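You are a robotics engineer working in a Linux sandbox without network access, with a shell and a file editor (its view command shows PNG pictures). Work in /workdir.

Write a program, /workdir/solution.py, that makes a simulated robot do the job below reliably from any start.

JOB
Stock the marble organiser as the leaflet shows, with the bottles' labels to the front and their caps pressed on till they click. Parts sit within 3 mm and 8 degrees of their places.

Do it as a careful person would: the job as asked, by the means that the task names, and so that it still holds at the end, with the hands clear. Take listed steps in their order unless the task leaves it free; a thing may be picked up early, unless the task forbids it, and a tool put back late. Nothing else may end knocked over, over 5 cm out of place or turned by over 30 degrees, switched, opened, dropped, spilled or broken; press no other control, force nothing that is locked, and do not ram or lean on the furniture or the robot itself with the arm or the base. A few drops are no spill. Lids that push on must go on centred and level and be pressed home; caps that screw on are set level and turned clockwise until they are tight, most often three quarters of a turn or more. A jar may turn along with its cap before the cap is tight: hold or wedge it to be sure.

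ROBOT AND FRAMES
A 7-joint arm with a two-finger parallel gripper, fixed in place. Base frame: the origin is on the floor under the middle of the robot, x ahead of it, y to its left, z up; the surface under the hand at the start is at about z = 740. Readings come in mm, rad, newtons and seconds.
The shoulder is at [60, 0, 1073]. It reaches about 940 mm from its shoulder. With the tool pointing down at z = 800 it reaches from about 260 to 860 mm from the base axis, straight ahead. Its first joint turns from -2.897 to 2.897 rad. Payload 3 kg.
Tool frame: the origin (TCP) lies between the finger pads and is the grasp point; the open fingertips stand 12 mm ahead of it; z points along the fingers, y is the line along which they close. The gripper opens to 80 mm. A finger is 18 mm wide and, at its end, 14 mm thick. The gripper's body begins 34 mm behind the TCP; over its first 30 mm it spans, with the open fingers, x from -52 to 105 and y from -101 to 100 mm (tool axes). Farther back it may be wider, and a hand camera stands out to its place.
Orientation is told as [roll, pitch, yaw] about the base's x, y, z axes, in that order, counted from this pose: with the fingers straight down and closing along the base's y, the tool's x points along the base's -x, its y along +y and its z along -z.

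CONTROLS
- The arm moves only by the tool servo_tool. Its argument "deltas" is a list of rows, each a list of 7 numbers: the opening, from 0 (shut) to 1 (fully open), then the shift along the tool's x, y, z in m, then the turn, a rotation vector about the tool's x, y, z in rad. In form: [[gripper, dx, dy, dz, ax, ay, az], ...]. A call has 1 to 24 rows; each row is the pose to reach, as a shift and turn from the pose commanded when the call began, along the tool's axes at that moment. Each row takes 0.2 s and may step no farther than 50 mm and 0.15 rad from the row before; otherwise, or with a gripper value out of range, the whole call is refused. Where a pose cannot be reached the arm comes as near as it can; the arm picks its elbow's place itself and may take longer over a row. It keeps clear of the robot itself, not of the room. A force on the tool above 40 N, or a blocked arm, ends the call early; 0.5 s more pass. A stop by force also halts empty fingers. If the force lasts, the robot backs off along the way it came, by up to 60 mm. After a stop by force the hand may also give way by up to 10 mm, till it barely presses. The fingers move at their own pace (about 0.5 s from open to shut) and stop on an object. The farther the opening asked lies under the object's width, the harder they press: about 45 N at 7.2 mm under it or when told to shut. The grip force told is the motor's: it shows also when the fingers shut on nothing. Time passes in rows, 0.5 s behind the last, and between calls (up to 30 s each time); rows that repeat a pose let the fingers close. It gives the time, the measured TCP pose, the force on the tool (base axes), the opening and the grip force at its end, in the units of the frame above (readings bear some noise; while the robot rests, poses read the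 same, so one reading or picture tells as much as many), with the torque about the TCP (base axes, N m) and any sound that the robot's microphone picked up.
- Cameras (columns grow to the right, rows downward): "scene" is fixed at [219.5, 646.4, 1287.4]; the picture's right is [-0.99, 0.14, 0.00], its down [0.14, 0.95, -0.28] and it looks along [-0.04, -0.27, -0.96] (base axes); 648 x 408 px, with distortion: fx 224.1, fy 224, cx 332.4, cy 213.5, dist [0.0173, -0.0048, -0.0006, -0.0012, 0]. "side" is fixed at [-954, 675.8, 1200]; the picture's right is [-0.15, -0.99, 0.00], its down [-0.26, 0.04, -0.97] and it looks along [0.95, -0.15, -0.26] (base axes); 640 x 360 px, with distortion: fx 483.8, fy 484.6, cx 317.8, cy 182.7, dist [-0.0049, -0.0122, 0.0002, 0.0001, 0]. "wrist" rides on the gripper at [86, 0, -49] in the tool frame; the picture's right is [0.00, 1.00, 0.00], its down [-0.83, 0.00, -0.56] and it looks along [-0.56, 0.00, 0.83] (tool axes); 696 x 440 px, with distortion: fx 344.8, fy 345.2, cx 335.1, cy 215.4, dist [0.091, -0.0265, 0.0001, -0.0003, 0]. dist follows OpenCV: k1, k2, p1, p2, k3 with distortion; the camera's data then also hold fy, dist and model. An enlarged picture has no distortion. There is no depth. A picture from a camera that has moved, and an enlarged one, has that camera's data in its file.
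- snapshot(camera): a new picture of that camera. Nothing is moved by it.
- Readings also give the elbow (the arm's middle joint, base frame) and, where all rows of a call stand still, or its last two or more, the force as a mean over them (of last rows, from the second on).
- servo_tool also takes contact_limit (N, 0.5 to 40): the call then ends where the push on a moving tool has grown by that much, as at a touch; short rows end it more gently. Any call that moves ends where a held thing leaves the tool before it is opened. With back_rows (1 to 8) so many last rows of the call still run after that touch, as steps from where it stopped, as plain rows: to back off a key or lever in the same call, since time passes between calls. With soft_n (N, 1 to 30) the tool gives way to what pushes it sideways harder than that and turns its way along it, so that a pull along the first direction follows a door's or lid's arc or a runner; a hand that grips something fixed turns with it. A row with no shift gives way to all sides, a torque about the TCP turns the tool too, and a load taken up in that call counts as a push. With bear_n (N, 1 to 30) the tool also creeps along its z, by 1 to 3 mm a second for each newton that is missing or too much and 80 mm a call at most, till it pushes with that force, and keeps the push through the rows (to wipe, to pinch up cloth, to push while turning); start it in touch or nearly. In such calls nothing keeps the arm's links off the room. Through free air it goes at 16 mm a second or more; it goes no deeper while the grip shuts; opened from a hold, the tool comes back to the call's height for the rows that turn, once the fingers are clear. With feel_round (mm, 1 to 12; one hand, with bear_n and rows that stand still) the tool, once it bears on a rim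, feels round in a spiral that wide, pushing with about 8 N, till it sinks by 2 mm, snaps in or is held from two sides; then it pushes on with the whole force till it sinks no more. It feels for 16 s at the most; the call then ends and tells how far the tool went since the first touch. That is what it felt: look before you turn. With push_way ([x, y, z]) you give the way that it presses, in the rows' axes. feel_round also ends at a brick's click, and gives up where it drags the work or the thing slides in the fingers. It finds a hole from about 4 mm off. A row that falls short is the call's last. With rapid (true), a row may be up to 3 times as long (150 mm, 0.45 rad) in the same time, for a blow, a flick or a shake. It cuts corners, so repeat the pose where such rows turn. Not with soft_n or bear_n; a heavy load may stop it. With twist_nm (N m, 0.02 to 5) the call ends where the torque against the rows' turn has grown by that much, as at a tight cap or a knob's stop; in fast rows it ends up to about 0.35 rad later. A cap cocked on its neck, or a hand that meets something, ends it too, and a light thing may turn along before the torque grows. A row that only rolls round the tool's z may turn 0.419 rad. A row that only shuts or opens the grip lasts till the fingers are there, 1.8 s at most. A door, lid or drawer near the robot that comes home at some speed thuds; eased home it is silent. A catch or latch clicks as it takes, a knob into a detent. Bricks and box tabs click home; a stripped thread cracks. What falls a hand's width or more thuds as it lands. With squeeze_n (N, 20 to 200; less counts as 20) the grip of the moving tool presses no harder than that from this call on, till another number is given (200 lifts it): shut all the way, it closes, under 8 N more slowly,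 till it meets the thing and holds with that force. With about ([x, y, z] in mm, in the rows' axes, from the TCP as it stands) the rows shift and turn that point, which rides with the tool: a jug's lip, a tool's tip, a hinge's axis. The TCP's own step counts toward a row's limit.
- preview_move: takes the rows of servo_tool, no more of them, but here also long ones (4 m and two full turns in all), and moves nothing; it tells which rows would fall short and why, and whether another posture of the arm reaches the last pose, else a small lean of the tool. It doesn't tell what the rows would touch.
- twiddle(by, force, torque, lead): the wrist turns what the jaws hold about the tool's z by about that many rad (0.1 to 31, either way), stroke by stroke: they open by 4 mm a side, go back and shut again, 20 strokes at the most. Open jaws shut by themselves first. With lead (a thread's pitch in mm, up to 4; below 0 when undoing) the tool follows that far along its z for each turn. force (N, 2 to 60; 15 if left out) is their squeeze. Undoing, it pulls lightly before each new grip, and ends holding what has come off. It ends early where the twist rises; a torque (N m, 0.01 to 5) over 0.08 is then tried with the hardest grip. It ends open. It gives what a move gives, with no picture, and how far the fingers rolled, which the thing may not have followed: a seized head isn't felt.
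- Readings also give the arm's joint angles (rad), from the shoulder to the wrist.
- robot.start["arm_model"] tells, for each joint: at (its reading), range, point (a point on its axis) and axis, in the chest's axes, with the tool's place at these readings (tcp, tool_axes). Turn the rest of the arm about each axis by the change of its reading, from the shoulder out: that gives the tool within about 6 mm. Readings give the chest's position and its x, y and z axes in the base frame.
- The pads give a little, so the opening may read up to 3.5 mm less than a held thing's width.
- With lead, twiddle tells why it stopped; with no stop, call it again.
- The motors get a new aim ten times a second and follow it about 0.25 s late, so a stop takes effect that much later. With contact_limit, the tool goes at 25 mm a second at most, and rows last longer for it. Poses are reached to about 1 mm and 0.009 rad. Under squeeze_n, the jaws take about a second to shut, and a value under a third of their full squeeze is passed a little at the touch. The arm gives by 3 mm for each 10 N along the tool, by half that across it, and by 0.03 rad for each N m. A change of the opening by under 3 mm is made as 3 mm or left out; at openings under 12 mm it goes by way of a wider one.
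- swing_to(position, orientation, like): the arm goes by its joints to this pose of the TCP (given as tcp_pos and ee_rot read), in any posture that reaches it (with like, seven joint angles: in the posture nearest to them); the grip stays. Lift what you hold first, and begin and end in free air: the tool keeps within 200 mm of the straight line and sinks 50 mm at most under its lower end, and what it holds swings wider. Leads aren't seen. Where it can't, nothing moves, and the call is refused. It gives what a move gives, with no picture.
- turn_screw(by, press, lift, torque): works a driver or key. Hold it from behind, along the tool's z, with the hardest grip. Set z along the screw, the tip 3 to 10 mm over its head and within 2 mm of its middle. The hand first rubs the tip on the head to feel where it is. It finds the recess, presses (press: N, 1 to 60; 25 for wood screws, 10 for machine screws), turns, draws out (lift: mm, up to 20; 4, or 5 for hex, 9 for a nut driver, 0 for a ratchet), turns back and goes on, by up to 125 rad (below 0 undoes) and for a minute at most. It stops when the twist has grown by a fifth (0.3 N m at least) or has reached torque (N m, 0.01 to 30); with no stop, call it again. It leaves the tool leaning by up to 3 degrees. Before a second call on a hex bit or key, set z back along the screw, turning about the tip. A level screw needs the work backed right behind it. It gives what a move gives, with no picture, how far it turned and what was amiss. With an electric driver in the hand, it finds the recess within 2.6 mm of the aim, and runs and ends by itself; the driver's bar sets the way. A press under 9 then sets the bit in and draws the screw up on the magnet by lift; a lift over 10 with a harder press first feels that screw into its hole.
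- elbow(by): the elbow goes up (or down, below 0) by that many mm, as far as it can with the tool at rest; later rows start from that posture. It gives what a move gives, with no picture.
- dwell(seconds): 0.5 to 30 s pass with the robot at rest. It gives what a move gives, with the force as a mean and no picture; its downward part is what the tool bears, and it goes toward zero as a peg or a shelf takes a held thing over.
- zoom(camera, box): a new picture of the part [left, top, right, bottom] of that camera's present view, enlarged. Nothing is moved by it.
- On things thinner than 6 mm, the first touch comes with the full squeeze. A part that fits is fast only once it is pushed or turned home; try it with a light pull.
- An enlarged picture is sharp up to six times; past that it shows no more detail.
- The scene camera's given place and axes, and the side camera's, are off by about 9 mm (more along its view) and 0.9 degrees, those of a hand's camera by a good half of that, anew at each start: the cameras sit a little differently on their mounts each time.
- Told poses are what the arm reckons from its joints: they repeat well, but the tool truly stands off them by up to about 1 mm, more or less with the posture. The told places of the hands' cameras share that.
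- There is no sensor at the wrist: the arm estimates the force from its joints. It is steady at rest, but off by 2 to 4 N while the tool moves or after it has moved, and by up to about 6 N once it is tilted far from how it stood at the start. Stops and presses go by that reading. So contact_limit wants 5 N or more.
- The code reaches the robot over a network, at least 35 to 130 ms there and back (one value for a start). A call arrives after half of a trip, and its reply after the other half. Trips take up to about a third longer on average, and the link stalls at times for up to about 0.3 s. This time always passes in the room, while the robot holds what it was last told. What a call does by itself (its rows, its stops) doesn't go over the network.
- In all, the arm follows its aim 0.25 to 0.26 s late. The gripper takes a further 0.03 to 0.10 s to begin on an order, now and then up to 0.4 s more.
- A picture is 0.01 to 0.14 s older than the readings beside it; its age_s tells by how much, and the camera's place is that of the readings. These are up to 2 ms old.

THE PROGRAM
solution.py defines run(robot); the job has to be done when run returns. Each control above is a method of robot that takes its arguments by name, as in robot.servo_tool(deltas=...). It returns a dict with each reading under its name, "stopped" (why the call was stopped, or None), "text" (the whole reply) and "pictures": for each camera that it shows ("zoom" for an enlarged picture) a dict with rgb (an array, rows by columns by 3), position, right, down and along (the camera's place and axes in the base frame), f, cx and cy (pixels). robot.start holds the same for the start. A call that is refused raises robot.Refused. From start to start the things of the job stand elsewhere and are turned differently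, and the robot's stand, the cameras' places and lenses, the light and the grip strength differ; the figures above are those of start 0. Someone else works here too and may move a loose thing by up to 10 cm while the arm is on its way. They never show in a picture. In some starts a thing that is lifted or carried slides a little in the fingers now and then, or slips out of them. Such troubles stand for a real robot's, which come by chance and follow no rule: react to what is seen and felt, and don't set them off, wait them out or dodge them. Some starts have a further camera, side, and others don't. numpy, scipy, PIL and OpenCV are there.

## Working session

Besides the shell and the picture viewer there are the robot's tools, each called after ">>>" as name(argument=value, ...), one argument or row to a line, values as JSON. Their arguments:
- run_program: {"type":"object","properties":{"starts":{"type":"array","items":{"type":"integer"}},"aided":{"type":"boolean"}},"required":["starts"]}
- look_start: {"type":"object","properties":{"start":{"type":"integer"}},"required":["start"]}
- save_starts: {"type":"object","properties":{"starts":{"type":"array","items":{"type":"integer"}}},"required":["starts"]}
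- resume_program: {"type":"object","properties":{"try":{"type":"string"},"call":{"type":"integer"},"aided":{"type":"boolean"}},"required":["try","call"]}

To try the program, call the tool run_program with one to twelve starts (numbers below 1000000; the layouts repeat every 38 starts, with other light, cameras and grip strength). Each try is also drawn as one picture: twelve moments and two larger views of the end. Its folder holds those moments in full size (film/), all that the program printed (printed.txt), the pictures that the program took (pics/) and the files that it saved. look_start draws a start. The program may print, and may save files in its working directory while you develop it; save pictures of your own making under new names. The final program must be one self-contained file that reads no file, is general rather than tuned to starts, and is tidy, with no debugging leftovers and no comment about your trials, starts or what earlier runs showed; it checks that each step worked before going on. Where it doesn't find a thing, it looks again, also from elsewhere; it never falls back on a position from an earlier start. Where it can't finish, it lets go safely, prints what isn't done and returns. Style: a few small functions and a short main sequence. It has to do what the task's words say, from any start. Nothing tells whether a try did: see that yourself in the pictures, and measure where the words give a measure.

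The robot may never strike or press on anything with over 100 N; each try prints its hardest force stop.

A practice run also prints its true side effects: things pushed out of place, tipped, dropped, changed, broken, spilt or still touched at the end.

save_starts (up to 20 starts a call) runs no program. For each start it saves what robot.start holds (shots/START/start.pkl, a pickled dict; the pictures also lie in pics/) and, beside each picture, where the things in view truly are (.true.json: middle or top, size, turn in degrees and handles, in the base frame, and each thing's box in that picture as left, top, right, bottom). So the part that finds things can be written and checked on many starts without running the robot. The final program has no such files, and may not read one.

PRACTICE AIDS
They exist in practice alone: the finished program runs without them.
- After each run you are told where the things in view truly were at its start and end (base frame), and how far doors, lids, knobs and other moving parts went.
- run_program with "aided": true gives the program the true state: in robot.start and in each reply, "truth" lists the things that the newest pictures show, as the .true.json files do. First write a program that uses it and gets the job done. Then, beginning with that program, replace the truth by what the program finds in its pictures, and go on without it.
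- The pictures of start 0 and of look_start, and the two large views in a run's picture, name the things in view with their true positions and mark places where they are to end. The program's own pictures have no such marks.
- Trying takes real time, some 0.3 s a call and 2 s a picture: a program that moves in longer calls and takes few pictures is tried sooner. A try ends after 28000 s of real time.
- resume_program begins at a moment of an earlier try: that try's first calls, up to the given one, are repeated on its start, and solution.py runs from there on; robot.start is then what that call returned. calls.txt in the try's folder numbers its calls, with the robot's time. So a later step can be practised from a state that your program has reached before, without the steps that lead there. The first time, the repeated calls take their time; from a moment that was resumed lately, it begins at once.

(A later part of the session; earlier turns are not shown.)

```bash
cd /workdir && cat src/c_geom.py src/d_see.py
```

```text
# ---------------------------------------------------------------- poses

DOWN = np.diag([-1.0, 1, -1, 1])
inv, norm = np.linalg.inv, np.linalg.norm


def shift(x=0.0, y=0.0, z=0.0):
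    pose = np.eye(4)
    pose[:3, 3] = x, y, z
    return pose


def turn(x=0.0, y=0.0, z=0.0):
    pose = np.eye(4)
    pose[:3, :3] = cv2.Rodrigues(np.array([x, y, z], float))[0]
    return pose


def nudge(step):
    """Pose from three shifts and a rotation vector."""
    return shift(*step[:3]) @ turn(*step[3:])


def standing(x, y, z=0.0, yaw=0.0):
    return shift(x, y, z) @ turn(z=yaw)


def apply(pose, points):
    """Points moved by a pose, or by each of a stack of poses."""
    moved = np.asarray(points, float) @ np.swapaxes(pose[..., :3, :3], -1, -2)
    return moved + (pose[:3, 3] if pose.ndim == 2 else pose[:, None, :3, 3])


def rotvec(pose):
    return Rotation.from_matrix(pose[..., :3, :3]).as_rotvec()


def yaw_of(pose):
    return np.arctan2(pose[1, 0] - pose[0, 1], pose[0, 0] + pose[1, 1])


def tilt_of(pose):
    return np.arccos(np.clip(pose[..., 2, 2], -1, 1))


def wrap(angle, middle=0.0):
    return (angle - middle + np.pi) % (2 * np.pi) - np.pi + middle


def unit(vectors):
    return vectors / (norm(vectors, axis=-1, keepdims=True) + 1e-9)


def apart(a, b):
    """Level distance between two poses."""
    return norm(a[:2, 3] - b[:2, 3])


# ---------------------------------------------------------------- pictures

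def sample(image, pixels, how=cv2.INTER_LINEAR):
    """Values of an image at a two-dimensional array of pixel places; zero outside it."""
    return cv2.remap(image, pixels.astype(np.float32), None, how)


class View:
    """A picture with the place of its camera and the things of the hand that show in it."""

    def __init__(self, picture, fingers=(), mount=np.eye(4), bias=np.zeros(3)):
        self.told = shift(*(picture['position'] - bias))
        self.told[:3, :3] = Rotation.from_matrix(np.c_[picture['right'], picture['down'], picture['along']]).as_matrix()
        self.pose = self.told @ mount
        self.focal, self.middle = [picture['f'], picture.get('fy', picture['f'])], [picture['cx'], picture['cy']]
        self.lens = picture.get('dist', [0] * 5)
        self.image = np.float32(picture['rgb'] / 255) ** 2.2
        self.free = np.zeros(self.image.shape[:2], np.uint8)
        self.free[2:-2, 2:-2] = 1
        for block in fingers:
            self.paint(self.free, block, 0)

    def project(self, points):
        local = (points - self.pose[:3, 3]) @ self.pose[:3, :3]
        flat = local[..., :2] / np.maximum(local[..., 2:], 1)
        x, y = np.clip(flat[..., 0], -1.3, 1.3), np.clip(flat[..., 1], -1, 1)
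        r2, (k1, k2, p1, p2) = x * x + y * y, self.lens[:4]
        radial = r2 * (k1 + k2 * r2) + 2 * (p1 * y + p2 * x)
        return (flat + np.stack([x * radial + p2 * r2, y * radial + p1 * r2], -1)) * self.focal + self.middle

    def paint(self, mask, corners, value):
        corners = corners.reshape(-1, 3)
        if ((corners - self.pose[:3, 3]) @ self.pose[:3, 2]).max() > 1:
            hull = cv2.convexHull(np.int32(np.clip(self.project(corners), -30000, 30000).round()))
            cv2.fillConvexPoly(mask, hull, value)

    def takes_in(self, thing):
        at = self.project(apply(thing.pose, thing.corners))
        return (at.max(0) > 0).all() and (at.min(0) < self.free.shape[::-1]).all()

    def name_colours(self, grey):
        """Gives each pixel the number of its colour in COLOURS, counted from 1."""
        r, g, b = np.moveaxis(np.log(cv2.blur(self.image, (3, 3)) / grey + 0.02) / 2.2, 2, 0)
        hue, strength, light = np.degrees(np.arctan2(g - b, r - g)), np.hypot(r - g, g - b), (r + g + b) / 3
        self.colours = np.zeros_like(self.free)
        for number, (h0, h1, s0, s1, l0, l1) in enumerate(COLOURS.values(), 1):
            within = ((hue - h0) % 360 <= h1 - h0) & (s0 <= strength) & (strength < s1) & (l0 < light) & (light < l1)
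            self.colours[within] = number
        self.colours[((self.image.max(2) > 0.9) | (light > 0.42)) & (strength < 0.1)] = len(COLOURS)

    def shows(self, colour):
        return np.uint8(self.colours == 1 + list(COLOURS).index(colour))

    def covered(self, things):
        mask = np.zeros_like(self.free)
        for thing in things:
            for block in thing.blocks if thing.pose is not None else ():
                self.paint(mask, apply(thing.pose, block), 1)
        return mask

    def open_to(self, thing, others):
        """Mask of the picture where nothing is known to stand in front of a thing."""
        return self.free & ~self.covered(o for o in others if o is not thing and hides(o, thing, self.pose))


def hides(other, thing, camera):
    if other.pose is None or other.name == 'organiser':
        return False
    above = other.lowest - thing.lowest
    return (thing.name == 'organiser' or above > 25
            or above > -25 and apart(other.middle, camera) < apart(thing.middle, camera))


def block_edges(block, eye, step):
    """Points along the edges of a convex block that show from eye, and the edges' directions."""
    low, high = block
    after = np.roll(block, -1, 1)
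    facing = (np.cross(after[0] - low, high - low) * (eye - low)).sum(1) > 0
    top, foot, side = facing | (eye[2] > high[0, 2]), facing | (eye[2] < low[0, 2]), facing != np.roll(facing, 1)
    starts, ends = np.r_[high[top], low[foot], low[side]], np.r_[after[1][top], after[0][foot], high[side]]
    counts = np.ceil(norm(ends - starts, axis=1) / step).astype(int)
    edge = np.repeat(np.arange(len(counts)), counts)
    share = (np.arange(len(edge)) - (np.cumsum(counts) - counts)[edge] + 0.5) / counts[edge]
    return starts[edge] + share[:, None] * (ends - starts)[edge], unit(ends - starts)[edge]


def brim(thing):
    """The height up to which a thing is hidden by the recess or the jar that it stands in."""
    foot = thing.pose[2, 3] if tilt_of(thing.pose) < 0.45 else 0
    if 1.5 < foot - TABLE < SLAB - 2 and thing.lowest > TABLE + 1.5:
        return TABLE + SLAB + 1
    return foot + 7 if thing.colour == 'wood' and foot > TABLE + 30 else 0


def outline(view, thing, others):
    """The edge points of a thing (in its own frame) that a view shows, and their normals in the picture."""
    mask, eye, found = view.open_to(thing, others), apply(inv(thing.pose), view.pose[:3, 3]), []
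    edges = [(*block_edges(block, eye, max(2.5, np.ptp(block[..., 1]) / 40)), block)
             for block in sorted(thing.blocks, key=lambda block: abs(block[..., 2].mean() - eye[2]))]
    if thing.marks is not None:
        points, ways, out = thing.marks
        facing = (unit(eye - points) * out).sum(1) > 0.25
        edges[:0] = [(points[facing], ways[facing], None)] * facing.any().item()
    for points, ways, block in edges:
        at = view.project(apply(thing.pose, points))
        normals = unit(view.project(apply(thing.pose, points + 0.1 * ways)) - at)[:, ::-1] * [1, -1]
        across = at[:, None] + normals[:, None] * np.array([-3, 0, 3])[:, None]
        keep = sample(mask, across, cv2.INTER_NEAREST).all(1) & (apply(thing.pose, points)[:, 2] > brim(thing))
        found.append((points[keep], normals[keep]))
        if block is not None and np.ptp(block[..., 2]):
            view.paint(mask, apply(thing.pose, block), 0)
    return [np.vstack(column) for column in zip(*found)]


def contrast(view, at, normals, offsets):
    """How sharply the colour changes at these offsets along each normal."""
    line = at[:, None] + np.r_[offsets[:2] - 1, offsets, offsets[-2:] + 1][:, None] * normals[:, None]
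    colours = sum(sample(view.image, line + k * normals[:, None, ::-1] * [1, -1]) for k in (-1, 0, 1)) / 3
    level = uniform_filter1d(colours.mean(2, keepdims=True), 31, axis=1)[:, 2:-2]
    change = 110 * (colours[:, 4:] - colours[:, :-4]) / np.sqrt(level + 0.005)
    return np.sqrt((change ** 2).mean(2) + 3 * change.var(2))


def edge_pixels(sights, pose, mount_step):
    """Where the edge points fall for this pose of their thing and this step of the camera on its mount."""
    return np.vstack([view.project(apply(view.pose @ inv(view.pose @ nudge(mount_step)) @ pose, points))
                      for view, points, _ in sights])


def search_step(strength, slopes, spread):
    """The step within about this spread that lays the most edge points on strong edges."""
    rows, middle = np.arange(len(slopes)), strength.shape[1] // 2
    best, random = np.zeros(len(spread)), np.random.default_rng(0)
    for scale in (1, 0.35, 0.12):
        steps = best + np.r_[[0 * best], random.uniform(-scale, scale, (1500, len(spread)))] * spread
        near = gaussian_filter1d(strength / (strength + 15), max(1, scale * middle / 10), axis=1)
        hits = np.clip(2 * steps @ slopes.T + middle + 0.5, 0, 2 * middle).astype(int)
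        best = steps[near[rows, hits].sum(1).argmax()]
    return best


def settle_step(strength, slopes, spread, offsets):
    """The small step that pulls the edge points onto the edges next to them."""
    rows, step = np.arange(len(slopes)), np.zeros(len(spread))
    before, after = np.roll(strength, 1, 1), np.roll(strength, -1, 1)
    peaks = np.where((strength > before) & (strength >= after), strength ** 2 / (strength ** 2 + 200), 0)
    peaks[:, [0, -1]] = 0
    peaks *= strength / (strength.max(1, keepdims=True) + 1e-3)
    places = offsets + 0.25 * (after - before) / np.maximum(2 * strength - before - after, 1e-3)
    for width in np.geomspace(offsets[-1] * 0.7, 0.8, 8):
        pull = peaks / (1 + ((places - (slopes @ step)[:, None]) / width) ** 2) ** 2
        nearest = pull.argmax(1)
        weighted = slopes.T * pull[rows, nearest]
        step = np.linalg.solve(weighted @ slopes + np.diag(4 / spread ** 2), weighted @ places[rows, nearest])
    return step


def align(thing, views, others, spread, widths=(0, 4, 3), pivot=None):
    """Moves a thing so that its edges lie on those in the views; returns the share of them that do.

    spread tells how far it may be off along and about the axes of pivot (else its own); six more terms
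    free the camera on its mount. widths tells how many pixels far each pass looks; 0 searches the spread.
    """
    spread = np.r_[spread, np.zeros(12 - len(spread))]
    terms, pivot = np.flatnonzero(spread), thing.pose if pivot is None else pivot

    def moved(step):
        return pivot @ nudge(step[:6]) @ inv(pivot) @ thing.pose

    for width in widths:
        sights = [(view, *outline(view, thing, others)) for view in views if view.takes_in(thing)]
        sights = [sight for sight in sights if len(sight[1]) > 8]
        if not sights:
            return 0.0
        at, normals = edge_pixels(sights, thing.pose, np.zeros(6)), np.vstack([sight[2] for sight in sights])
        slopes = np.array([((edge_pixels(sights, moved(step), step[6:]) - at) * normals).sum(1) * 1e4
                           for step in np.eye(12)[terms] * 1e-4]).T
        far = width or int(np.clip(np.percentile(abs(slopes) @ spread[terms], 80), 4, 70))
        offsets = np.arange(-far, far + 0.1, 0.5)
        strength = np.vstack([contrast(view, view.project(apply(thing.pose, points)), normal, offsets)
                              for view, points, normal in sights])
        step = np.zeros(12)
        step[terms] = (settle_step(strength, slopes, spread[terms], offsets) if width
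                       else search_step(strength, slopes, spread[terms]))
        thing.pose = moved(step)
        for view in views:
            view.pose = view.pose @ nudge(step[6:])
    peak = strength[:, abs(offsets) <= 1].max(1)
    return np.sum((peak > 6) & (peak > 0.9 * strength.max(1))) / (len(peak) + 10)


def colour_share(thing, views, others):
    """The share of a thing's visible face that has its colour, and how many pixels of it are visible."""
    hits = total = 0
    for view in views:
        mask = view.covered([thing]) & view.open_to(thing, others)
        hits, total = hits + np.count_nonzero(mask & view.shows(thing.colour)), total + np.count_nonzero(mask)
    return hits / (total + 1), total


def label_turn(bottle, views, others):
    """The turn about its axis that brings a bottle's -y to the middle of its label."""
    angles = np.radians(np.arange(-180, 180, 2))
    normals = np.c_[np.sin(angles), -np.cos(angles), 0 * angles]
    points = apply(bottle.pose, 14 * normals[:, None] + np.outer(np.arange(22, 42, 2), [0, 0, 1]))
    paper, weight = np.zeros((2, len(angles)))
    for view in views:
        sight, pixels = view.pose[:3, 3] - points, view.project(points)
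        facing = (unit(sight) * (normals @ bottle.pose[:3, :3].T)[:, None]).sum(2) - 0.15
        worth = sample(view.open_to(bottle, others), pixels) * facing.clip(0) * (300 / norm(sight, axis=2)) ** 2
        paper += (worth * (1 - 2 * sample(np.float32(view.shows(bottle.colour)), pixels))).sum(1)
        weight += worth.sum(1)
    fit = np.clip((LABEL / 2 - abs(wrap(angles - angles[:, None]))) / 0.25, -1, 1) @ (paper / (weight + 1))
    return angles[fit.argmax()]


# ---------------------------------------------------------------- finding things

CELL = 3.0
GRID = np.dstack(np.meshgrid(np.arange(-700, 700, CELL), np.arange(-215, 520, CELL), 0.0))


def table_grey(views, frame):
    spots = apply(frame, GRID[10:170:6, 50:-50:6])
    return np.median(np.vstack([sample(v.image, v.project(spots))[sample(v.free, v.project(spots)) > 0]
                                for v in views]), axis=0)


def organiser_guess(view, organiser):
    """The best match in a view for the slab with its dark recesses: its score and its pose."""
    step = 4.0
    plane = np.dstack(np.meshgrid(np.arange(-300, 1100, step), np.arange(-1000, 1000, step), TABLE + SLAB))
    grey = sample(np.sqrt(view.image.mean(2)) * view.free, view.project(plane))
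    matches = []
    for yaw in np.radians(np.arange(-180, 180, 3)):
        window, pattern = np.zeros((2, 111, 111), np.float32)
        for image, block, value in [(window, box(368, 236, 0, 0), 1), (pattern, organiser.blocks[0], 1),
                                    *((pattern, rim, 0) for rim in organiser.blocks[1:])]:
            cv2.fillConvexPoly(image, np.int32((apply(turn(z=yaw), block[0])[:, :2] / step + 55).round()), value)
        n = window.sum()
        pattern = (pattern - pattern.sum() / n) * window
        variance = cv2.filter2D(grey ** 2, -1, window) - cv2.filter2D(grey, -1, window) ** 2 / n
        score = cv2.filter2D(grey, -1, pattern) / np.sqrt((pattern ** 2).sum() * (variance.clip(0) + n * 4e-4))
        matches.append((score.max(), standing(*plane.reshape(-1, 3)[score.argmax(), :2], TABLE, yaw)))
    return max(matches, key=lambda match: match[0])


def colour_map(thing, points, views, others):
    """How well the views agree that there is the thing's colour at each of an array of points."""
    tally, organiser = np.zeros((*points.shape[:-1], 2), np.float32), others[0]
    alike = ([replace(organiser, blocks=organiser.blocks[1:])] if thing.colour in ('black', 'smoke')
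             else [o for o in others if o is not thing and o.colour == thing.colour])
    for view in views:
        clear = view.free & ~cv2.dilate(view.covered(alike + [o for o in others if o is not thing and o.grip]), np.ones((5, 5)))
        pixels = view.project(points.reshape(-1, *points.shape[-2:]))
        tally += sample(cv2.merge([view.shows(thing.colour) & clear, clear]), pixels, cv2.INTER_NEAREST).reshape(tally.shape)
    return (tally[..., 0] / (tally[..., 1] + 0.7)) ** 2


def footprint_kernel(corners):
    """A kernel that rewards colour within a footprint and punishes it in a band around."""
    half = int(abs(corners).max() / CELL) + 5
    inside = np.zeros((2 * half + 1,) * 2, np.uint8)
    cv2.fillConvexPoly(inside, cv2.convexHull(np.int32((corners / CELL + half).round())), 1)
    band = cv2.dilate(inside, np.ones((9, 9))) - cv2.dilate(inside, np.ones((3, 3)))
    return np.float32(inside / inside.sum() - 0.7 * band / band.sum())


def candidates(thing, views, others, on_slab=False):
    """Likely poses of a thing on the table, by its colour and footprint, the likeliest first."""
    body, turns = thing.blocks[0], np.radians([0] if thing.round else np.arange(0, 180, 6))
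    if thing.name == 'leaflet':
        body, turns = box(405, 60, 5, 40, y=45), np.radians(np.arange(-40, 41, 4))
    frame, heights = others[0].pose, np.interp([0.2, 0.5, 0.8], [0, 1], [body[..., 2].min(), body[..., 2].max()])
    floor = GRID + [0, 0, SLAB] * (abs(GRID) < others[0].corners.max(0)).all(2, keepdims=True)
    agreement = colour_map(thing, apply(frame, floor + np.outer(heights, [0, 0, 1])[:, None, None]), views, others).mean(0)
    scores = np.array([cv2.filter2D(agreement, -1, footprint_kernel(apply(turn(z=yaw), body.reshape(-1, 3))[:, :2]))
                       for yaw in turns])
    for other in others[on_slab:]:
        if other is not thing and other.pose is not None and (thing.name, other.name) != ('card', 'stand'):
            cells = np.int32(((apply(inv(frame) @ other.pose, other.corners) - GRID[0, 0])[:, :2] / CELL).round())
            taken = cv2.fillConvexPoly(np.zeros(GRID.shape[:2], np.uint8), cv2.convexHull(cells), 1)
            scores[:, cv2.distanceTransform(1 - taken, cv2.DIST_L2, 3) * CELL < np.ptp(body, axis=(0, 1))[:2].min() / 2] = -1
    while scores.max() > 0.06:
        k, row, column = np.unravel_index(scores.argmax(), scores.shape)
        yield frame @ standing(*GRID[row, column, :2], SLOT * (thing.name == 'card'), turns[k])
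        scores[:, norm(GRID - GRID[row, column], axis=2) < 25] = -1


def spot(thing, views, others):
    """Sets a thing's pose to the candidate that fits the views best, or to None if none fits."""
    best, best_pose, far = 0, None, min(25, 5 + np.ptp(thing.corners[:, 0]) / 15)
    blocks = thing.blocks + [STAND - [0, 0, SLOT]] * (thing.name == 'card')
    for pose in islice(candidates(thing, views, others), 12):
        trial = replace(thing, pose=pose, blocks=blocks, marks=None if thing.labelled else thing.marks)
        share = align(trial, views, others, [far, far, 0, 0, 0, 0 if thing.round else 0.15], (0, 0, 4, 3))
        weight = (share - 0.45) * sum(len(outline(view, trial, others)[0]) for view in views)
        if weight > best and colour_share(trial, views, others)[0] > 0.2:
            best, best_pose = weight, trial.pose
        if best > 60:
            break
    thing.pose = best_pose
    return best
```

```bash
cd /workdir && cat src/e_kin.py src/e_lost.py
```

```text
# ---------------------------------------------------------------- the arm's geometry

SHOULDER = np.array([60.0, 0, 1073])
UPPER_ARM, FOREARM, WRIST = np.array([82.5, 0, 316]), np.array([-82.5, 0, 384]), np.array([-88, 0, 206.9])
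LINKS = [(SHOULDER, 2), ((), 1), ((), 2), (UPPER_ARM, 1), (FOREARM, 2), ((), 1), (WRIST, 2)]
REACH = 716.0


def link_poses(joints):
    """The poses of the seven links for each of a stack of postures; the last link's is the tool's."""
    poses = [np.eye(4)]
    for (offset, axis), angles in zip(LINKS, joints.T):
        link = np.tile(shift(*offset), (len(angles), 1, 1))
        link[:, :3, :3] = Rotation.from_rotvec(np.outer(angles, np.eye(3)[axis])).as_matrix()
        poses.append(poses[-1] @ link)
    return np.array(poses[1:])


def flat_posture(poses):
    """Joint angles, as if the arm lay in one upright plane, and the wrist's place from the shoulder."""
    a, b, along = norm(UPPER_ARM), norm(FOREARM), poses[:, :3, 2]
    flange = poses[:, :3, 3] - WRIST[2] * along - SHOULDER
    across = unit(np.cross(flange, along))
    wrist = flange + WRIST[0] * np.cross(along, across)
    d = norm(wrist, axis=1)
    lean = -np.arccos(np.clip((a * a + d * d - b * b) / (2 * a * d), -1, 1)) - np.arcsin(UPPER_ARM[0] / a)
    bend = np.arccos(np.clip((d * d - a * a - b * b) / (2 * a * b), -1, 1))
    bend += np.arcsin(UPPER_ARM[0] / a) - np.arcsin(FOREARM[0] / b)
    pitch = np.arccos((wrist * along).sum(1) / d) - lean - bend
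    spin = wrap(np.arctan2((across * poses[:, :3, 0]).sum(1), (across * poses[:, :3, 1]).sum(1)), -np.pi / 4)
    base = np.arctan2(wrist[:, 1], wrist[:, 0])
    return np.c_[base, lean + np.arccos(wrist[:, 2] / d), 0 * d, bend, 0 * d, pitch, spin], wrist


def posture(poses):
    """The joint angles next to the flat posture that reach each pose."""
    joints = flat_posture(poses)[0]
    for _ in range(12):
        links = link_poses(joints)
        axes = np.array([link[:, :3, axis] for link, (_, axis) in zip(links, LINKS)])
        slopes = np.dstack([np.cross(axes, links[-1, :, :3, 3] - links[:, :, :3, 3]) / 300, axes]).transpose(1, 2, 0)
        miss = np.c_[(poses - links[-1])[:, :3, 3] / 300, rotvec(poses @ inv(links[-1]))]
        joints += np.clip((np.linalg.pinv(slopes, 0.01) @ miss[..., None])[..., 0], -0.25, 0.25)
    return joints


def in_reach(poses):
    joints, wrist = flat_posture(poses)
    d = norm(wrist, axis=1)
    return ((d < REACH) & (d > 225) & (norm(wrist[:, :2], axis=1) > 130) & (abs(joints[:, 0]) < 2.7)
            & (joints[:, 5] > -0.3) & (abs(joints[:, 6] + np.pi / 4) < 2.7))


# ---------------------------------------------------------------- clearance

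def finger_blocks(opening, extra=0.0):
    return [box(18 + 2 * extra, width + 2 * extra, low, high + extra, y=side * (opening + width) / 2)
            for side in (-1, 1) for width, low, high in ((14.5, -8, 12), (20, -18, -8), (26, -34, -18))]


def skin(blocks, step=7.0):
    """Points spread over the faces of some blocks."""
    points = []
    for low, high in blocks:
        counts = np.ceil(norm(np.roll(low, -1, 0) - low, axis=1) / step).astype(int)
        low, high = (np.vstack([np.linspace(a, b, n, endpoint=False)
                                for a, b, n in zip(ring, np.roll(ring, -1, 0), counts)]) for ring in (low, high))
        points.append(np.linspace(low, high, 2 + int(norm(high[0] - low[0]) / step)).reshape(-1, 3))
        points += [np.linspace(ring, ring.mean(0), 4)[1:3].reshape(-1, 3) for ring in (low, high)]
    return np.vstack(points)


HAND = np.r_[skin([box(40, 202, -46, -34), box(14, 202, -34, -34), box(24, 40, -60, -44, x=-41), box(40, 30, -84, -46, x=91)]),
             skin([box(64, 202, -108, -60), box(76, 30, -90, -60, x=38), drum(180, -145, -108)], 20)]


def hand_points(opening):
    return np.r_[HAND, skin(finger_blocks(opening), 5)]


class Relief:
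    """Height maps of some things, with the things widened by each of three margins."""
    CELL, MARGINS = 1.5, (2, 6, 14)

    def __init__(self, things):
        slices = []
        for thing in things:
            for block in thing.blocks if thing.pose is not None else ():
                rings = np.linspace(*apply(thing.pose, block), 20 if thing.name == 'leaflet' else 2)
                slices += [np.r_[pair] for pair in zip(rings, rings[1:])]
        heights = np.zeros((1600, 1600), np.float32)
        for corners in sorted(slices, key=lambda c: c[:, 2].max()):
            cv2.fillConvexPoly(heights, cv2.convexHull(self.cells(corners)), corners[:, 2].max())
        self.maps = [cv2.dilate(heights, cv2.getStructuringElement(cv2.MORPH_ELLIPSE, (2 * n + 1,) * 2))
                     for n in (round(margin / self.CELL) for margin in self.MARGINS)]

    def cells(self, points):
        return np.int32(np.clip(points[..., :2] / self.CELL + [500.5, 800.5], 0, 1599))

    def room(self, poses, points):
        """For each margin and each tool pose: how far these points and the wrist stay above the things."""
        wrist = flat_posture(poses)[1][:, None] + SHOULDER + drum(170, -80, -80)[0]
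        points = np.concatenate([apply(poses, points), wrist], 1)
        cells = self.cells(points)
        room = np.array([(points[..., 2] - level[cells[..., 1], cells[..., 0]]).min(1) for level in self.maps])
        return np.where(points[..., 2].min(1) > TABLE + 1.5, room, -99)


def raised(poses, by):
    return shift(z=by) @ poses


def hand_costs(poses, opening, relief):
    """What it costs to bring the hand straight down to each pose: more the tighter, infinite if it can't be."""
    costs = np.full(poses.shape[:-2], np.inf)
    poses, flat = poses.reshape(-1, 4, 4), costs.reshape(-1)
    for batch in np.array_split(np.flatnonzero(in_reach(poses) & in_reach(raised(poses, HOVER))), 6):
        if len(batch):
            room = relief.room(poses[batch], hand_points(opening))
            flat[batch] = (np.where(room[0] < 2, np.inf, 0) + 2 * np.clip(1 - room[1] / 6, 0, 1) + 0.6 * (room[2] < 12)
                           + 0.05 * abs(flat_posture(poses[batch])[0][:, 6]))
    return costs


def route(start, end, points, relief, middle):
    """Poses between which the arm can swing with these points of the hand well clear of the things."""
    options = []
    for via, level in product(([], [middle]), range(760, 1150, 25)):
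        stops = np.array([raised(pose, max(0, level - pose[2, 3])) for pose in [start, *via, end]])
        joints = posture(stops)
        path = link_poses(np.vstack([np.linspace(a, b, 60) for a, b in zip(joints, joints[1:])]))[-1]
        room = min(relief.room(path, points)[2].min(), apply(path, points)[..., 2].min() - TABLE)
        options.append((in_reach(stops).all(), min(room, 22), -len(options), stops))
        if options[-1][:2] == (True, 22):
            break
    return max(options)[-1]


# ---------------------------------------------------------------- finding a part that has fallen

SPACE = np.stack(np.meshgrid(*[np.arange(-120, 120, 2.5)] * 2, np.arange(0, 165, 2.5), indexing='ij'), -1)


def sites(part, views, others):
    """Places on the table or the slab where a part may lie, the likeliest first."""
    low, width, length = np.sort(np.ptp(part.blocks[0], axis=(0, 1)))
    flat = replace(part, blocks=[box(length, width, 0, low)], pose=None)
    return candidates(flat, views, others, on_slab=True)


def turned(part, pose, by):
    """A part's pose when it is turned about the middle of its body."""
    middle = shift(z=part.blocks[0][..., 2].mean())
    return pose @ middle @ by @ inv(middle)


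def fill_space(part, space, site, rest, level):
    """The pose round a site in which a part best fills the space of its colour.

    The part lies on the given level, turned as rest tells; with no level it may lean in any way.
    """
    random, lean = np.random.default_rng(int(rest.sum() * 99)), level is None
    points = random.choice(skin(part.blocks, 4), 150) - [0, 0, part.height / 2]
    half, low = abs(points).max(0), TABLE if lean else level
    inner, outer = points * np.maximum(1 - 1.5 / half, 0), points * (1 + 6 / half)

    def filled(points):
        cells = np.clip((points - site[:3, 3] - SPACE[0, 0, 0]) / 2.5 + 1.5, 0, np.array(space.shape) - 1)
        return space[tuple(cells.astype(int).transpose(2, 0, 1))].mean(1)

    poses, worth = np.tile(raised(site, 25) @ rest, (1500, 1, 1)), np.full(1500, -9.0)
    for scale in np.r_[20, np.geomspace(2, 0.1, 60)]:
        trials, steps = poses.copy(), random.normal(0, scale, (len(poses), 6))
        trials[:, :3, 3] += steps[:, :3] * min(3, (10 + half.max() / 4) / scale)
        trials[:, :3, :3] = Rotation.from_rotvec(steps[:, 3:] * [lean, lean, 1] / 6).as_matrix() @ poses[:, :3, :3]
        sunk = low - apply(trials, points)[..., 2].min(1)
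        trials[:, 2, 3] += sunk.clip(0) if lean else sunk
        scores = (filled(apply(trials, inner)) - 0.7 * filled(apply(trials, outer))
                  - 0.04 * (norm((trials - site)[:, :2, 3], axis=1) / half.max()) ** 2)
        poses[scores > worth], worth = trials[scores > worth], np.maximum(scores, worth)
        best = np.argsort(-worth)[:max(30, int(len(poses) * 0.8))]
        poses, worth = poses[best], worth[best]
    return poses[0] @ shift(z=-part.height / 2)


def print_gain(part, views, others):
    """How much more print a carton or card shows on the upper part of its faces than on the lower."""
    gain = 0
    for view in views:
        eye, clear = apply(inv(part.pose), view.pose[:3, 3]), view.open_to(part, others)
        y = np.sign(eye[1]) * part.grip[0] / 2
        bands = [np.stack(np.meshgrid(np.arange(-17, 17, 0.5), y, np.linspace(*band, 12) * part.height), -1)[0]
                 for band in ((0.66, 0.84), (0.16, 0.34))]
        pixels = [view.project(apply(part.pose, band)) for band in bands]
        upper, lower = (np.mean(abs(np.diff(sample(np.sqrt(view.image), at), axis=0)).mean(2) * sample(clear, at)[1:])
                        for at in pixels)
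        gain += (upper - lower) * max(0, abs(unit(eye)[1]) - 0.2)
    return gain


def weigh(part, pose, views, others, spread):
    """Fits a part from a rough pose; returns the weight of the evidence, the share of its edges found and the pose."""
    trial = replace(part, pose=pose, marks=None if part.labelled else part.marks)
    align(trial, views, others, spread, (0, 0), trial.middle)
    share = align(trial, views, others, [3, 3, 1.5, 0.04, 0.04, 0.06], (5, 3, 3), trial.middle)
    share *= trial.lowest > TABLE - 3 and colour_share(trial, views, others)[0] > 0.12
    count = sum(len(outline(view, trial, others)[0]) for view in views)
    return (share - 0.3) * count, share, trial.pose


def any_way_up(part, views, others, site):
    """The pose round a site, upright or not, that fits the views best, with the share of edges found."""
    site, free = shift(*site[:2, 3], TABLE), [5, 5, 5, 0.15, 0.15, 0.15]
    space = np.pad(colour_map(part, site[:3, 3] + SPACE, views, others), 1)
    rests = [np.eye(4), turn(y=np.pi / 2), turn(x=np.pi / 2)]
    flips = [turn(x=k * np.pi / 2) for k in (0, 2, 1, 3)] if part.round else rests[:2]
    fits = [weigh(part, part.pose, views, others, np.divide(free, 5))] if part.pose is not None else []
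    for rest, level in [*product(rests[:3 - part.round], (TABLE, TABLE + SLAB)), *product(rests, [None])]:
        rough = fill_space(part, space, site, rest, level)
        for pose in (turned(part, rough, flip) for flip in flips):
            pose = raised(pose, level - replace(part, pose=pose).lowest if level else 0)
            fits.append(weigh(part, pose, views, others, [7, 7, 0, 0, 0, 0.2] if level else free))
    for jolt in np.random.default_rng(0).normal(0, 0.2, (8, 3)):
        _, share, best = max(fits, key=lambda fit: fit[0])
        if 0.35 < share < 0.6:
            fits += [weigh(part, turned(part, best, turn(*jolt) @ flip), views, others, free) for flip in flips[:2]]
    return max(fits, key=lambda fit: fit[0])[1:]


def squared(part):
    """A carton's or the card's pose without the small errors of the fit, if it rests flat on the table or the slab."""
    up = part.pose[2, :3]
    pose = turned(part, part.pose, turn(*np.cross(up.round(), up)))
    gap = min(np.array([TABLE, TABLE + SLAB]) - replace(part, pose=pose).lowest, key=abs)
    return raised(pose, gap) if not part.round and norm(up - up.round()) < 0.06 and abs(gap) < 2.5 else part.pose


def mouth_gain(part, views, others):
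    """How plainly the inner edge of a mouth shows on the end of a round part that should have it."""
    points, _, out = part.marks
    spokes = apply(part.pose, points[:, None] + unit(points * [1, 1, 0])[:, None] * np.arange(-3, 1.1, 0.25)[:, None])
    gain = weight = 0
    for view in views:
        sight, pixels = apply(inv(part.pose), view.pose[:3, 3]) - points.mean(0), view.project(spokes)
        clear = sample(view.open_to(part, others), pixels).all(1)
        if clear.any():
            worth = clear.mean() * (max(0, unit(sight) @ out[0] - 0.15) / norm(sight)) ** 2
            change = np.ptp(np.log(sample(view.image, pixels[clear]) + 0.004), axis=1).mean(1)
            gain, weight = gain + worth * np.median(change), weight + worth
    return gain / weight if weight else 0.15


def right_way_round(part, views, others):
    """Of the poses that a part's outline can't tell apart, the one that fits its print or its mouth."""
    if part.round and (part.labelled or part.marks is None or abs(part.pose[2, 2]) > 0.5):
        return part.pose
    square = not part.round and abs(np.ptp(part.corners[:, 0]) - part.height) < 2
    poses = [turned(part, part.pose, turn(y=k * np.pi / 2)) for k in range(0, 4, 1 if square else 2)]
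    gain = mouth_gain if part.round else print_gain
    return max(poses, key=lambda pose: gain(replace(part, pose=pose), views, others))
```

```bash
cd /workdir && cat src/f_plan.py src/g_arm.py
```

```text
# ---------------------------------------------------------------- choosing a grip

HOVER = 60.0
PARKING = 7.0     # what it costs to park a part and take it anew
WIDEST = 68.0     # what the fingers take with room to spare
UP = np.array([0, 0, 1.0])
PITCHES = np.array([turn(y=pitch) for pitch in np.radians(np.arange(0, 360, 3))])


@dataclass
class Plan:
    grasp: np.ndarray       # the tool in the part's frame, as it takes the part
    width: float            # of the part between the fingers
    opening: float
    hold: np.ndarray        # the same once the fingers have shut on the part
    target: np.ndarray      # where the part goes in its host's frame; None to park it for a better grip


def holds(part):
    """Tool poses on a part by heading and variant, and what each variant costs."""
    length = np.ptp(part.corners[:, 0])
    variants = [(pitch, grip, x) for pitch in np.radians(np.arange(-45, 46, 7.5)) for grip in enumerate(part.grip[1:])
                for x in ({0, 7 * np.sign(pitch) * (abs(pitch) > 0.5)} if part.round
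                          else np.array([0, -0.22, 0.22, -0.44, 0.44]) * (length - 10))]
    poses = np.array([shift(x, 0, height) @ turn(y=pitch) @ DOWN for pitch, (_, height), x in variants])
    costs = np.array([4 * abs(pitch) + 8 * pitch ** 2 + rank + abs(x) / (2 if part.round else 20)
                      for pitch, (rank, _), x in variants])
    return np.array([turn(z=yaw) @ poses for yaw in np.radians(np.arange(0, 360, 15 if part.round else 180))]), costs


def pick_costs(part, grasps, opening, around):
    costs = hand_costs(part.pose @ grasps, opening, around)
    fine = np.isfinite(costs)
    if fine.any():
        costs[fine] += np.where(Relief([part]).room(part.pose @ grasps[fine], hand_points(opening))[0] < 1, np.inf, 0)
    return costs


def seat(part):
    """The pose, in its host's frame, in which a part is let go."""
    return shift(*part.place) @ shift(z=7 + 25 * part.lean) @ turn(x=part.lean) @ shift(z=-7)


def skews(part, poses):
    """Rolls of the hand against a part, with the tool's poses on it before and after the fingers shut.

    A carton in a tight spot may be taken askew; a card that leans in its slot is righted by the fingers.
    """
    if part.name == 'card':
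        roll = -np.arctan2(*part.pose[2, 1:3])
        yield roll, shift(y=part.grip[1] * roll) @ turn(x=roll) @ poses, poses
        return
    for roll in np.radians([0] if part.round else [0, -8, 8, -16, 16, -24, 24]):
        yield roll, *(shift(y=6 * r, z=abs(r) * part.grip[0] / 2) @ turn(x=r) @ poses for r in (roll, roll / 2))


def choose(part, around):
    """The cheapest way to take an upright part to its place, or to park it if it has to be taken anew."""
    poses, costs = holds(part)
    drops = hand_costs(part.host.pose @ seat(part) @ poses, part.grip[0] + 7, around) + costs
    best, plan, card = np.inf, None, part.name == 'card'
    seats = [(np.roll(drops, -k, 0), seat(part) @ turn(z=2 * np.pi * k / len(poses)))
             for k in range(1 if part.labelled or card else len(poses))]
    for roll, grasps, held in skews(part, poses):
        opening = min(80, part.grip[0] + 16 + 45 * abs(roll))
        picks = pick_costs(part, grasps, opening, around) + costs
        for extra, target in seats if card else [(PARKING + 15 * abs(roll), None)] + ([] if roll else seats):
            at = np.unravel_index((picks + extra).argmin(), picks.shape)
            if (picks + extra)[at] < best:
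                best, plan = (picks + extra)[at], Plan(grasps[at], part.grip[0], opening, held[at], target)
        if best < PARKING:
            break
    return plan


def rests(part, grasps, width):
    """Poses over the origin in which a part can be left on a table, and their costs for each of some grasps.

    The grasps close along one line, about which the part is turned. Let go, it tips on as long as that lowers its
    centre; each quarter turn that it is then still off upright costs more parking.
    """
    closing, level = grasps[0, :3, 1].round(9 if part.round else 0), np.eye(4)
    up = UP if abs(closing[2]) < 0.5 else np.array([1.0, 0, 0])
    level[:3, :3] = np.cross(closing, up), closing, up
    poses = PITCHES @ level @ shift(z=-part.centre)
    heights = -apply(poses, part.corners)[..., 2].min(1)
    poses[:, 2, 3] += heights
    starts = ends = np.arange(len(poses))
    for _ in range(30):
        ends = ends + np.argmin([heights.take(ends + k, mode='wrap') + 1e-3 * abs(k) for k in (-1, 0, 1)], 0) - 1
    _, y, z = poses[ends % len(poses), 2, :3].T
    turns = 1 - (z > 0.9) + (z < -0.5) + (abs(y) > 0.9) * (np.ptp(part.corners[:, 0]) > WIDEST)
    tools, tipping = poses @ grasps[:, None], abs(ends - starts) * 2 * np.pi / len(poses)
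    body, fingers = ((tools[..., 2, :3] @ points.T).min(2) + tools[..., 2, 3]
                     for points in (HAND[ConvexHull(HAND).vertices], np.reshape(finger_blocks(width + 7), (-1, 3))))
    costs = 2 * PARKING * maximum_filter1d(turns, 3, mode='wrap') + 12 * tipping + 3 * tilt_of(tools @ DOWN) ** 2
    return poses, np.where((body > 6) & (fingers > 2), costs + 2 * (body < 12), np.inf)


def side_holds(part):
    """For each line along which the fingers may close on a part: its width there, tool poses on it and their costs."""
    spin = turn(z=part.round * np.arctan2(part.pose[2, 1], part.pose[2, 0]))
    frames = [turn(z=yaw) for yaw in np.radians(np.arange(0, 360, 30 if part.round else 90))]
    for frame in spin @ [*frames, turn(x=np.pi / 2), turn(x=-np.pi / 2)]:
        body, across = apply(inv(frame), part.blocks[0].reshape(-1, 3)), part.corners @ frame[:3, 1]
        middle = frame @ shift(body[:, 0].mean(), (across.min() + across.max()) / 2, body[:, 2].mean())
        reach, skew = np.maximum(np.ptp(body, axis=0)[::2] / 2 - 3, 0.1), abs(part.pose[2] @ frame[:, 1])
        if np.ptp(across) < WIDEST and skew < 0.45:
            reach[0] = 3 if part.round else reach[0]
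            spots = np.array([*product((-1, 0, 1) if part.round else (-1, -0.5, 0, 0.5, 1), (-1, -0.5, 0, 0.5, 1))])
            pitches = PITCHES[::2][tilt_of(part.pose @ frame @ PITCHES[::2] @ DOWN) < 1.05]
            depths = [pitches @ shift(z=-back) for back in (0, 5, 9)]
            if part.name == 'card':    # lying flat, it is reached only by the lowest corners of the fingertips
                sides = np.clip(90 * (part.pose @ frame @ pitches)[:, 2, 0], -9, 9)
                depths.append(pitches @ [shift(side, 0, -13.5) for side in sides])
            grasps = np.array([middle @ shift(x, 0, z) @ depth for x, z in spots * reach for depth in depths])
            costs = (abs(spots) == 1).sum(1) + norm(spots * reach, axis=1) / 30 + 6 * skew
            costs = np.add.outer(costs, 1.1 * np.arange(len(depths))).reshape(-1, 1)
            yield np.ptp(across), grasps.reshape(-1, 4, 4), (costs + 3 * tilt_of(part.pose @ grasps @ DOWN) ** 2).ravel()


def tumble(part, around):
    """The cheapest way to take a part that has fallen and to leave it nearer to upright, or at least in the open."""
    best, plan = np.inf, None
    for width, grasps, costs in side_holds(part):
        costs = costs + rests(part, grasps, width)[1].min(1)
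        for opening, extra in (min(80, width + 16), 0), (width + 8, 3):
            hopeful = np.flatnonzero(costs + extra < best)
            totals = pick_costs(part, grasps[hopeful], opening, around) + costs[hopeful] + extra
            if totals.min(initial=np.inf) < best:
                grasp = grasps[hopeful[totals.argmin()]] @ shift(z=2.5 * (part.name == 'card'))
                best, plan = totals.min(), Plan(grasp, width, opening, grasp, None)
    return plan


def free_spots(size, near, around, frame):
    """Places on the table with room all round, well within reach; the roomiest first."""
    spots = apply(frame, GRID[15:150:5, 60:-60:5].reshape(-1, 3))
    cells, radius = around.cells(spots), norm(spots[:, :2] - SHOULDER[:2], axis=1)
    room = cv2.distanceTransform(np.uint8(around.maps[0] == 0), cv2.DIST_L2, 5)[cells[:, 1], cells[:, 0]] * around.CELL
    usable = (room > size + 5) & (apply(inv(frame), spots)[:, 1] > size - 180) & (radius > 370) & (radius < 730)
    score = np.where(usable, np.minimum(room - size, 70) - 0.04 * norm(spots - near[:3, 3], axis=1), -np.inf)
    while np.isfinite(score.max()):
        yield spots[score.argmax()]
        score[norm(spots - spots[score.argmax()], axis=1) < 70] = -np.inf


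def parking(part, hold, width, around, frame):
    """A free place on the table for a held part, with room for the hand now and, if it lies, to stand it up later."""
    poses, (prices,) = rests(part, inv(hold)[None], width)
    for rest in poses[prices.argsort()[:min(12, np.isfinite(prices).sum())]]:
        size = norm(apply(rest, part.corners)[:, :2], axis=1).max()
        spots = [*islice(free_spots(size, part.pose, around, frame), 8)] or [(*part.middle[:2, 3], TABLE)]
        places = np.array([standing(*spot, yaw) for spot in spots for yaw in np.radians(np.arange(0, 360, 20))])
        costs = hand_costs(places @ rest @ inv(hold), width + 7, around) + np.linspace(0, 1.5, len(places))
        if tilt_of(rest) > 1:
            later = standing(0, 0, 17, np.arctan2(rest[1, 2], rest[0, 2])) @ shift(10) @ turn(y=0.84) @ DOWN
            costs += hand_costs(places @ later, width + 16, around).clip(0, 2 * PARKING)
        spins = flat_posture(np.r_[[part.pose], places @ rest] @ inv(hold))[0][:, 6]
        if np.isfinite(costs).any():
            return places[(costs + 0.5 * abs(spins[1:] - spins[0])).argmin()] @ rest


# ---------------------------------------------------------------- the arm

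class Mishap(Exception):
    """A step did not work out."""


class Impasse(Mishap):
    """There is nothing that could be tried."""


class Arm:
    """Moves the tool to poses in the base frame and keeps the latest readings."""

    def __init__(self, robot):
        self.robot, self.heard, self.mount, self.bias = robot, '', np.eye(4), np.zeros(3)
        self.read(robot.start)
        self.aim, self.opening = self.pose, 80.0

    def read(self, reply):
        self.pose = shift(*reply['tcp_pos'])
        self.pose[:3, :3] = Rotation.from_euler('xyz', reply['ee_rot']).as_matrix() @ DOWN[:3, :3]
        self.gap, self.stopped = reply['finger_gap'], reply['stopped']
        self.gripping = self.gap > 1 and reply['finger_force'] > 8
        self.heard += str(reply.get('heard') or '')

    def servo(self, steps, **limits):
        """Runs rows and keeps track of the commanded pose; after a touch that lies on the rows' line."""
        rows = np.c_[np.full(len(steps), self.opening / 80), steps[:, :3] / 1000, steps[:, 3:]]
        self.read(self.robot.servo_tool(deltas=rows.tolist(), **limits))
        way, went = steps[-1, :3], (inv(self.aim) @ self.pose)[:3, 3]
        self.aim = self.aim @ nudge(steps[-1] * (went @ way / (way @ way + 1e-9) if self.stopped else 1))
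        if 'measured' in str(self.stopped) or norm((self.aim - self.pose)[:3, 3]) > 6:
            self.aim = self.pose

    def line(self, target, pace=40.0, **limits):
        """Goes straight to a pose in rows of at most pace mm; tells whether it got there without a stop."""
        way = np.r_[(inv(self.aim) @ target)[:3, 3], rotvec(inv(self.aim) @ target)]
        count = int(np.clip(np.ceil(max(norm(way[:3]) / pace, norm(way[3:]) / 0.1)), 1, 24))
        self.servo(np.outer(np.arange(1, count + 1) / count, way), **limits)
        return not self.stopped and norm((target - self.pose)[:3, 3]) < 4

    def swing(self, target, halvings=2):
        """Goes to a pose by the joints; a way that is refused is tried in halves."""
        joints = posture(np.array([self.aim, target]))
        try:
            self.read(self.robot.swing_to(
                position=target[:3, 3].tolist(), like=joints[1].tolist(),
                orientation=Rotation.from_matrix((target @ DOWN)[:3, :3]).as_euler('xyz').tolist()))
        except self.robot.Refused as refusal:
            if not halvings:
                raise Mishap(refusal) from None
            halfway = link_poses(joints.mean(0, keepdims=True))[-1, 0]
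            return self.swing(halfway, halvings - 1) and self.swing(target, halvings - 1)
        self.aim = self.pose if self.stopped else target
        return not self.stopped

    def glide(self, target):
        """Goes the way of a swing, but gently."""
        joints = posture(np.array([self.aim, target]))
        path = link_poses(np.linspace(*joints, 20))[-1]
        steps = inv(path[:-1]) @ path[1:]
        count = int(19 * max(norm(steps[:, :3, 3], axis=1).max() / 22, norm(rotvec(steps), axis=1).max() / 0.1)) + 1
        for part in np.array_split(link_poses(np.linspace(*joints, count + 1))[-1, 1:], count // 24 + 1):
            steps = inv(self.aim) @ part
            self.servo(np.c_[steps[:, :3, 3], rotvec(steps)])
            if self.stopped:
                self.aim = self.pose
                return False
        return norm((target - self.pose)[:3, 3]) < 4 or self.swing(target)

    def grip(self, opening):
        self.opening = float(np.clip(opening, 0, 80))
        self.servo(np.zeros((1, 6)), squeeze_n=20)

    def view(self):
        picture = self.robot.snapshot(camera='wrist')['pictures']['wrist']
        view = View(picture, [apply(self.pose, block) for block in finger_blocks(self.gap, 1.5)], self.mount, self.bias)
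        view.tool = self.pose
        return view
```

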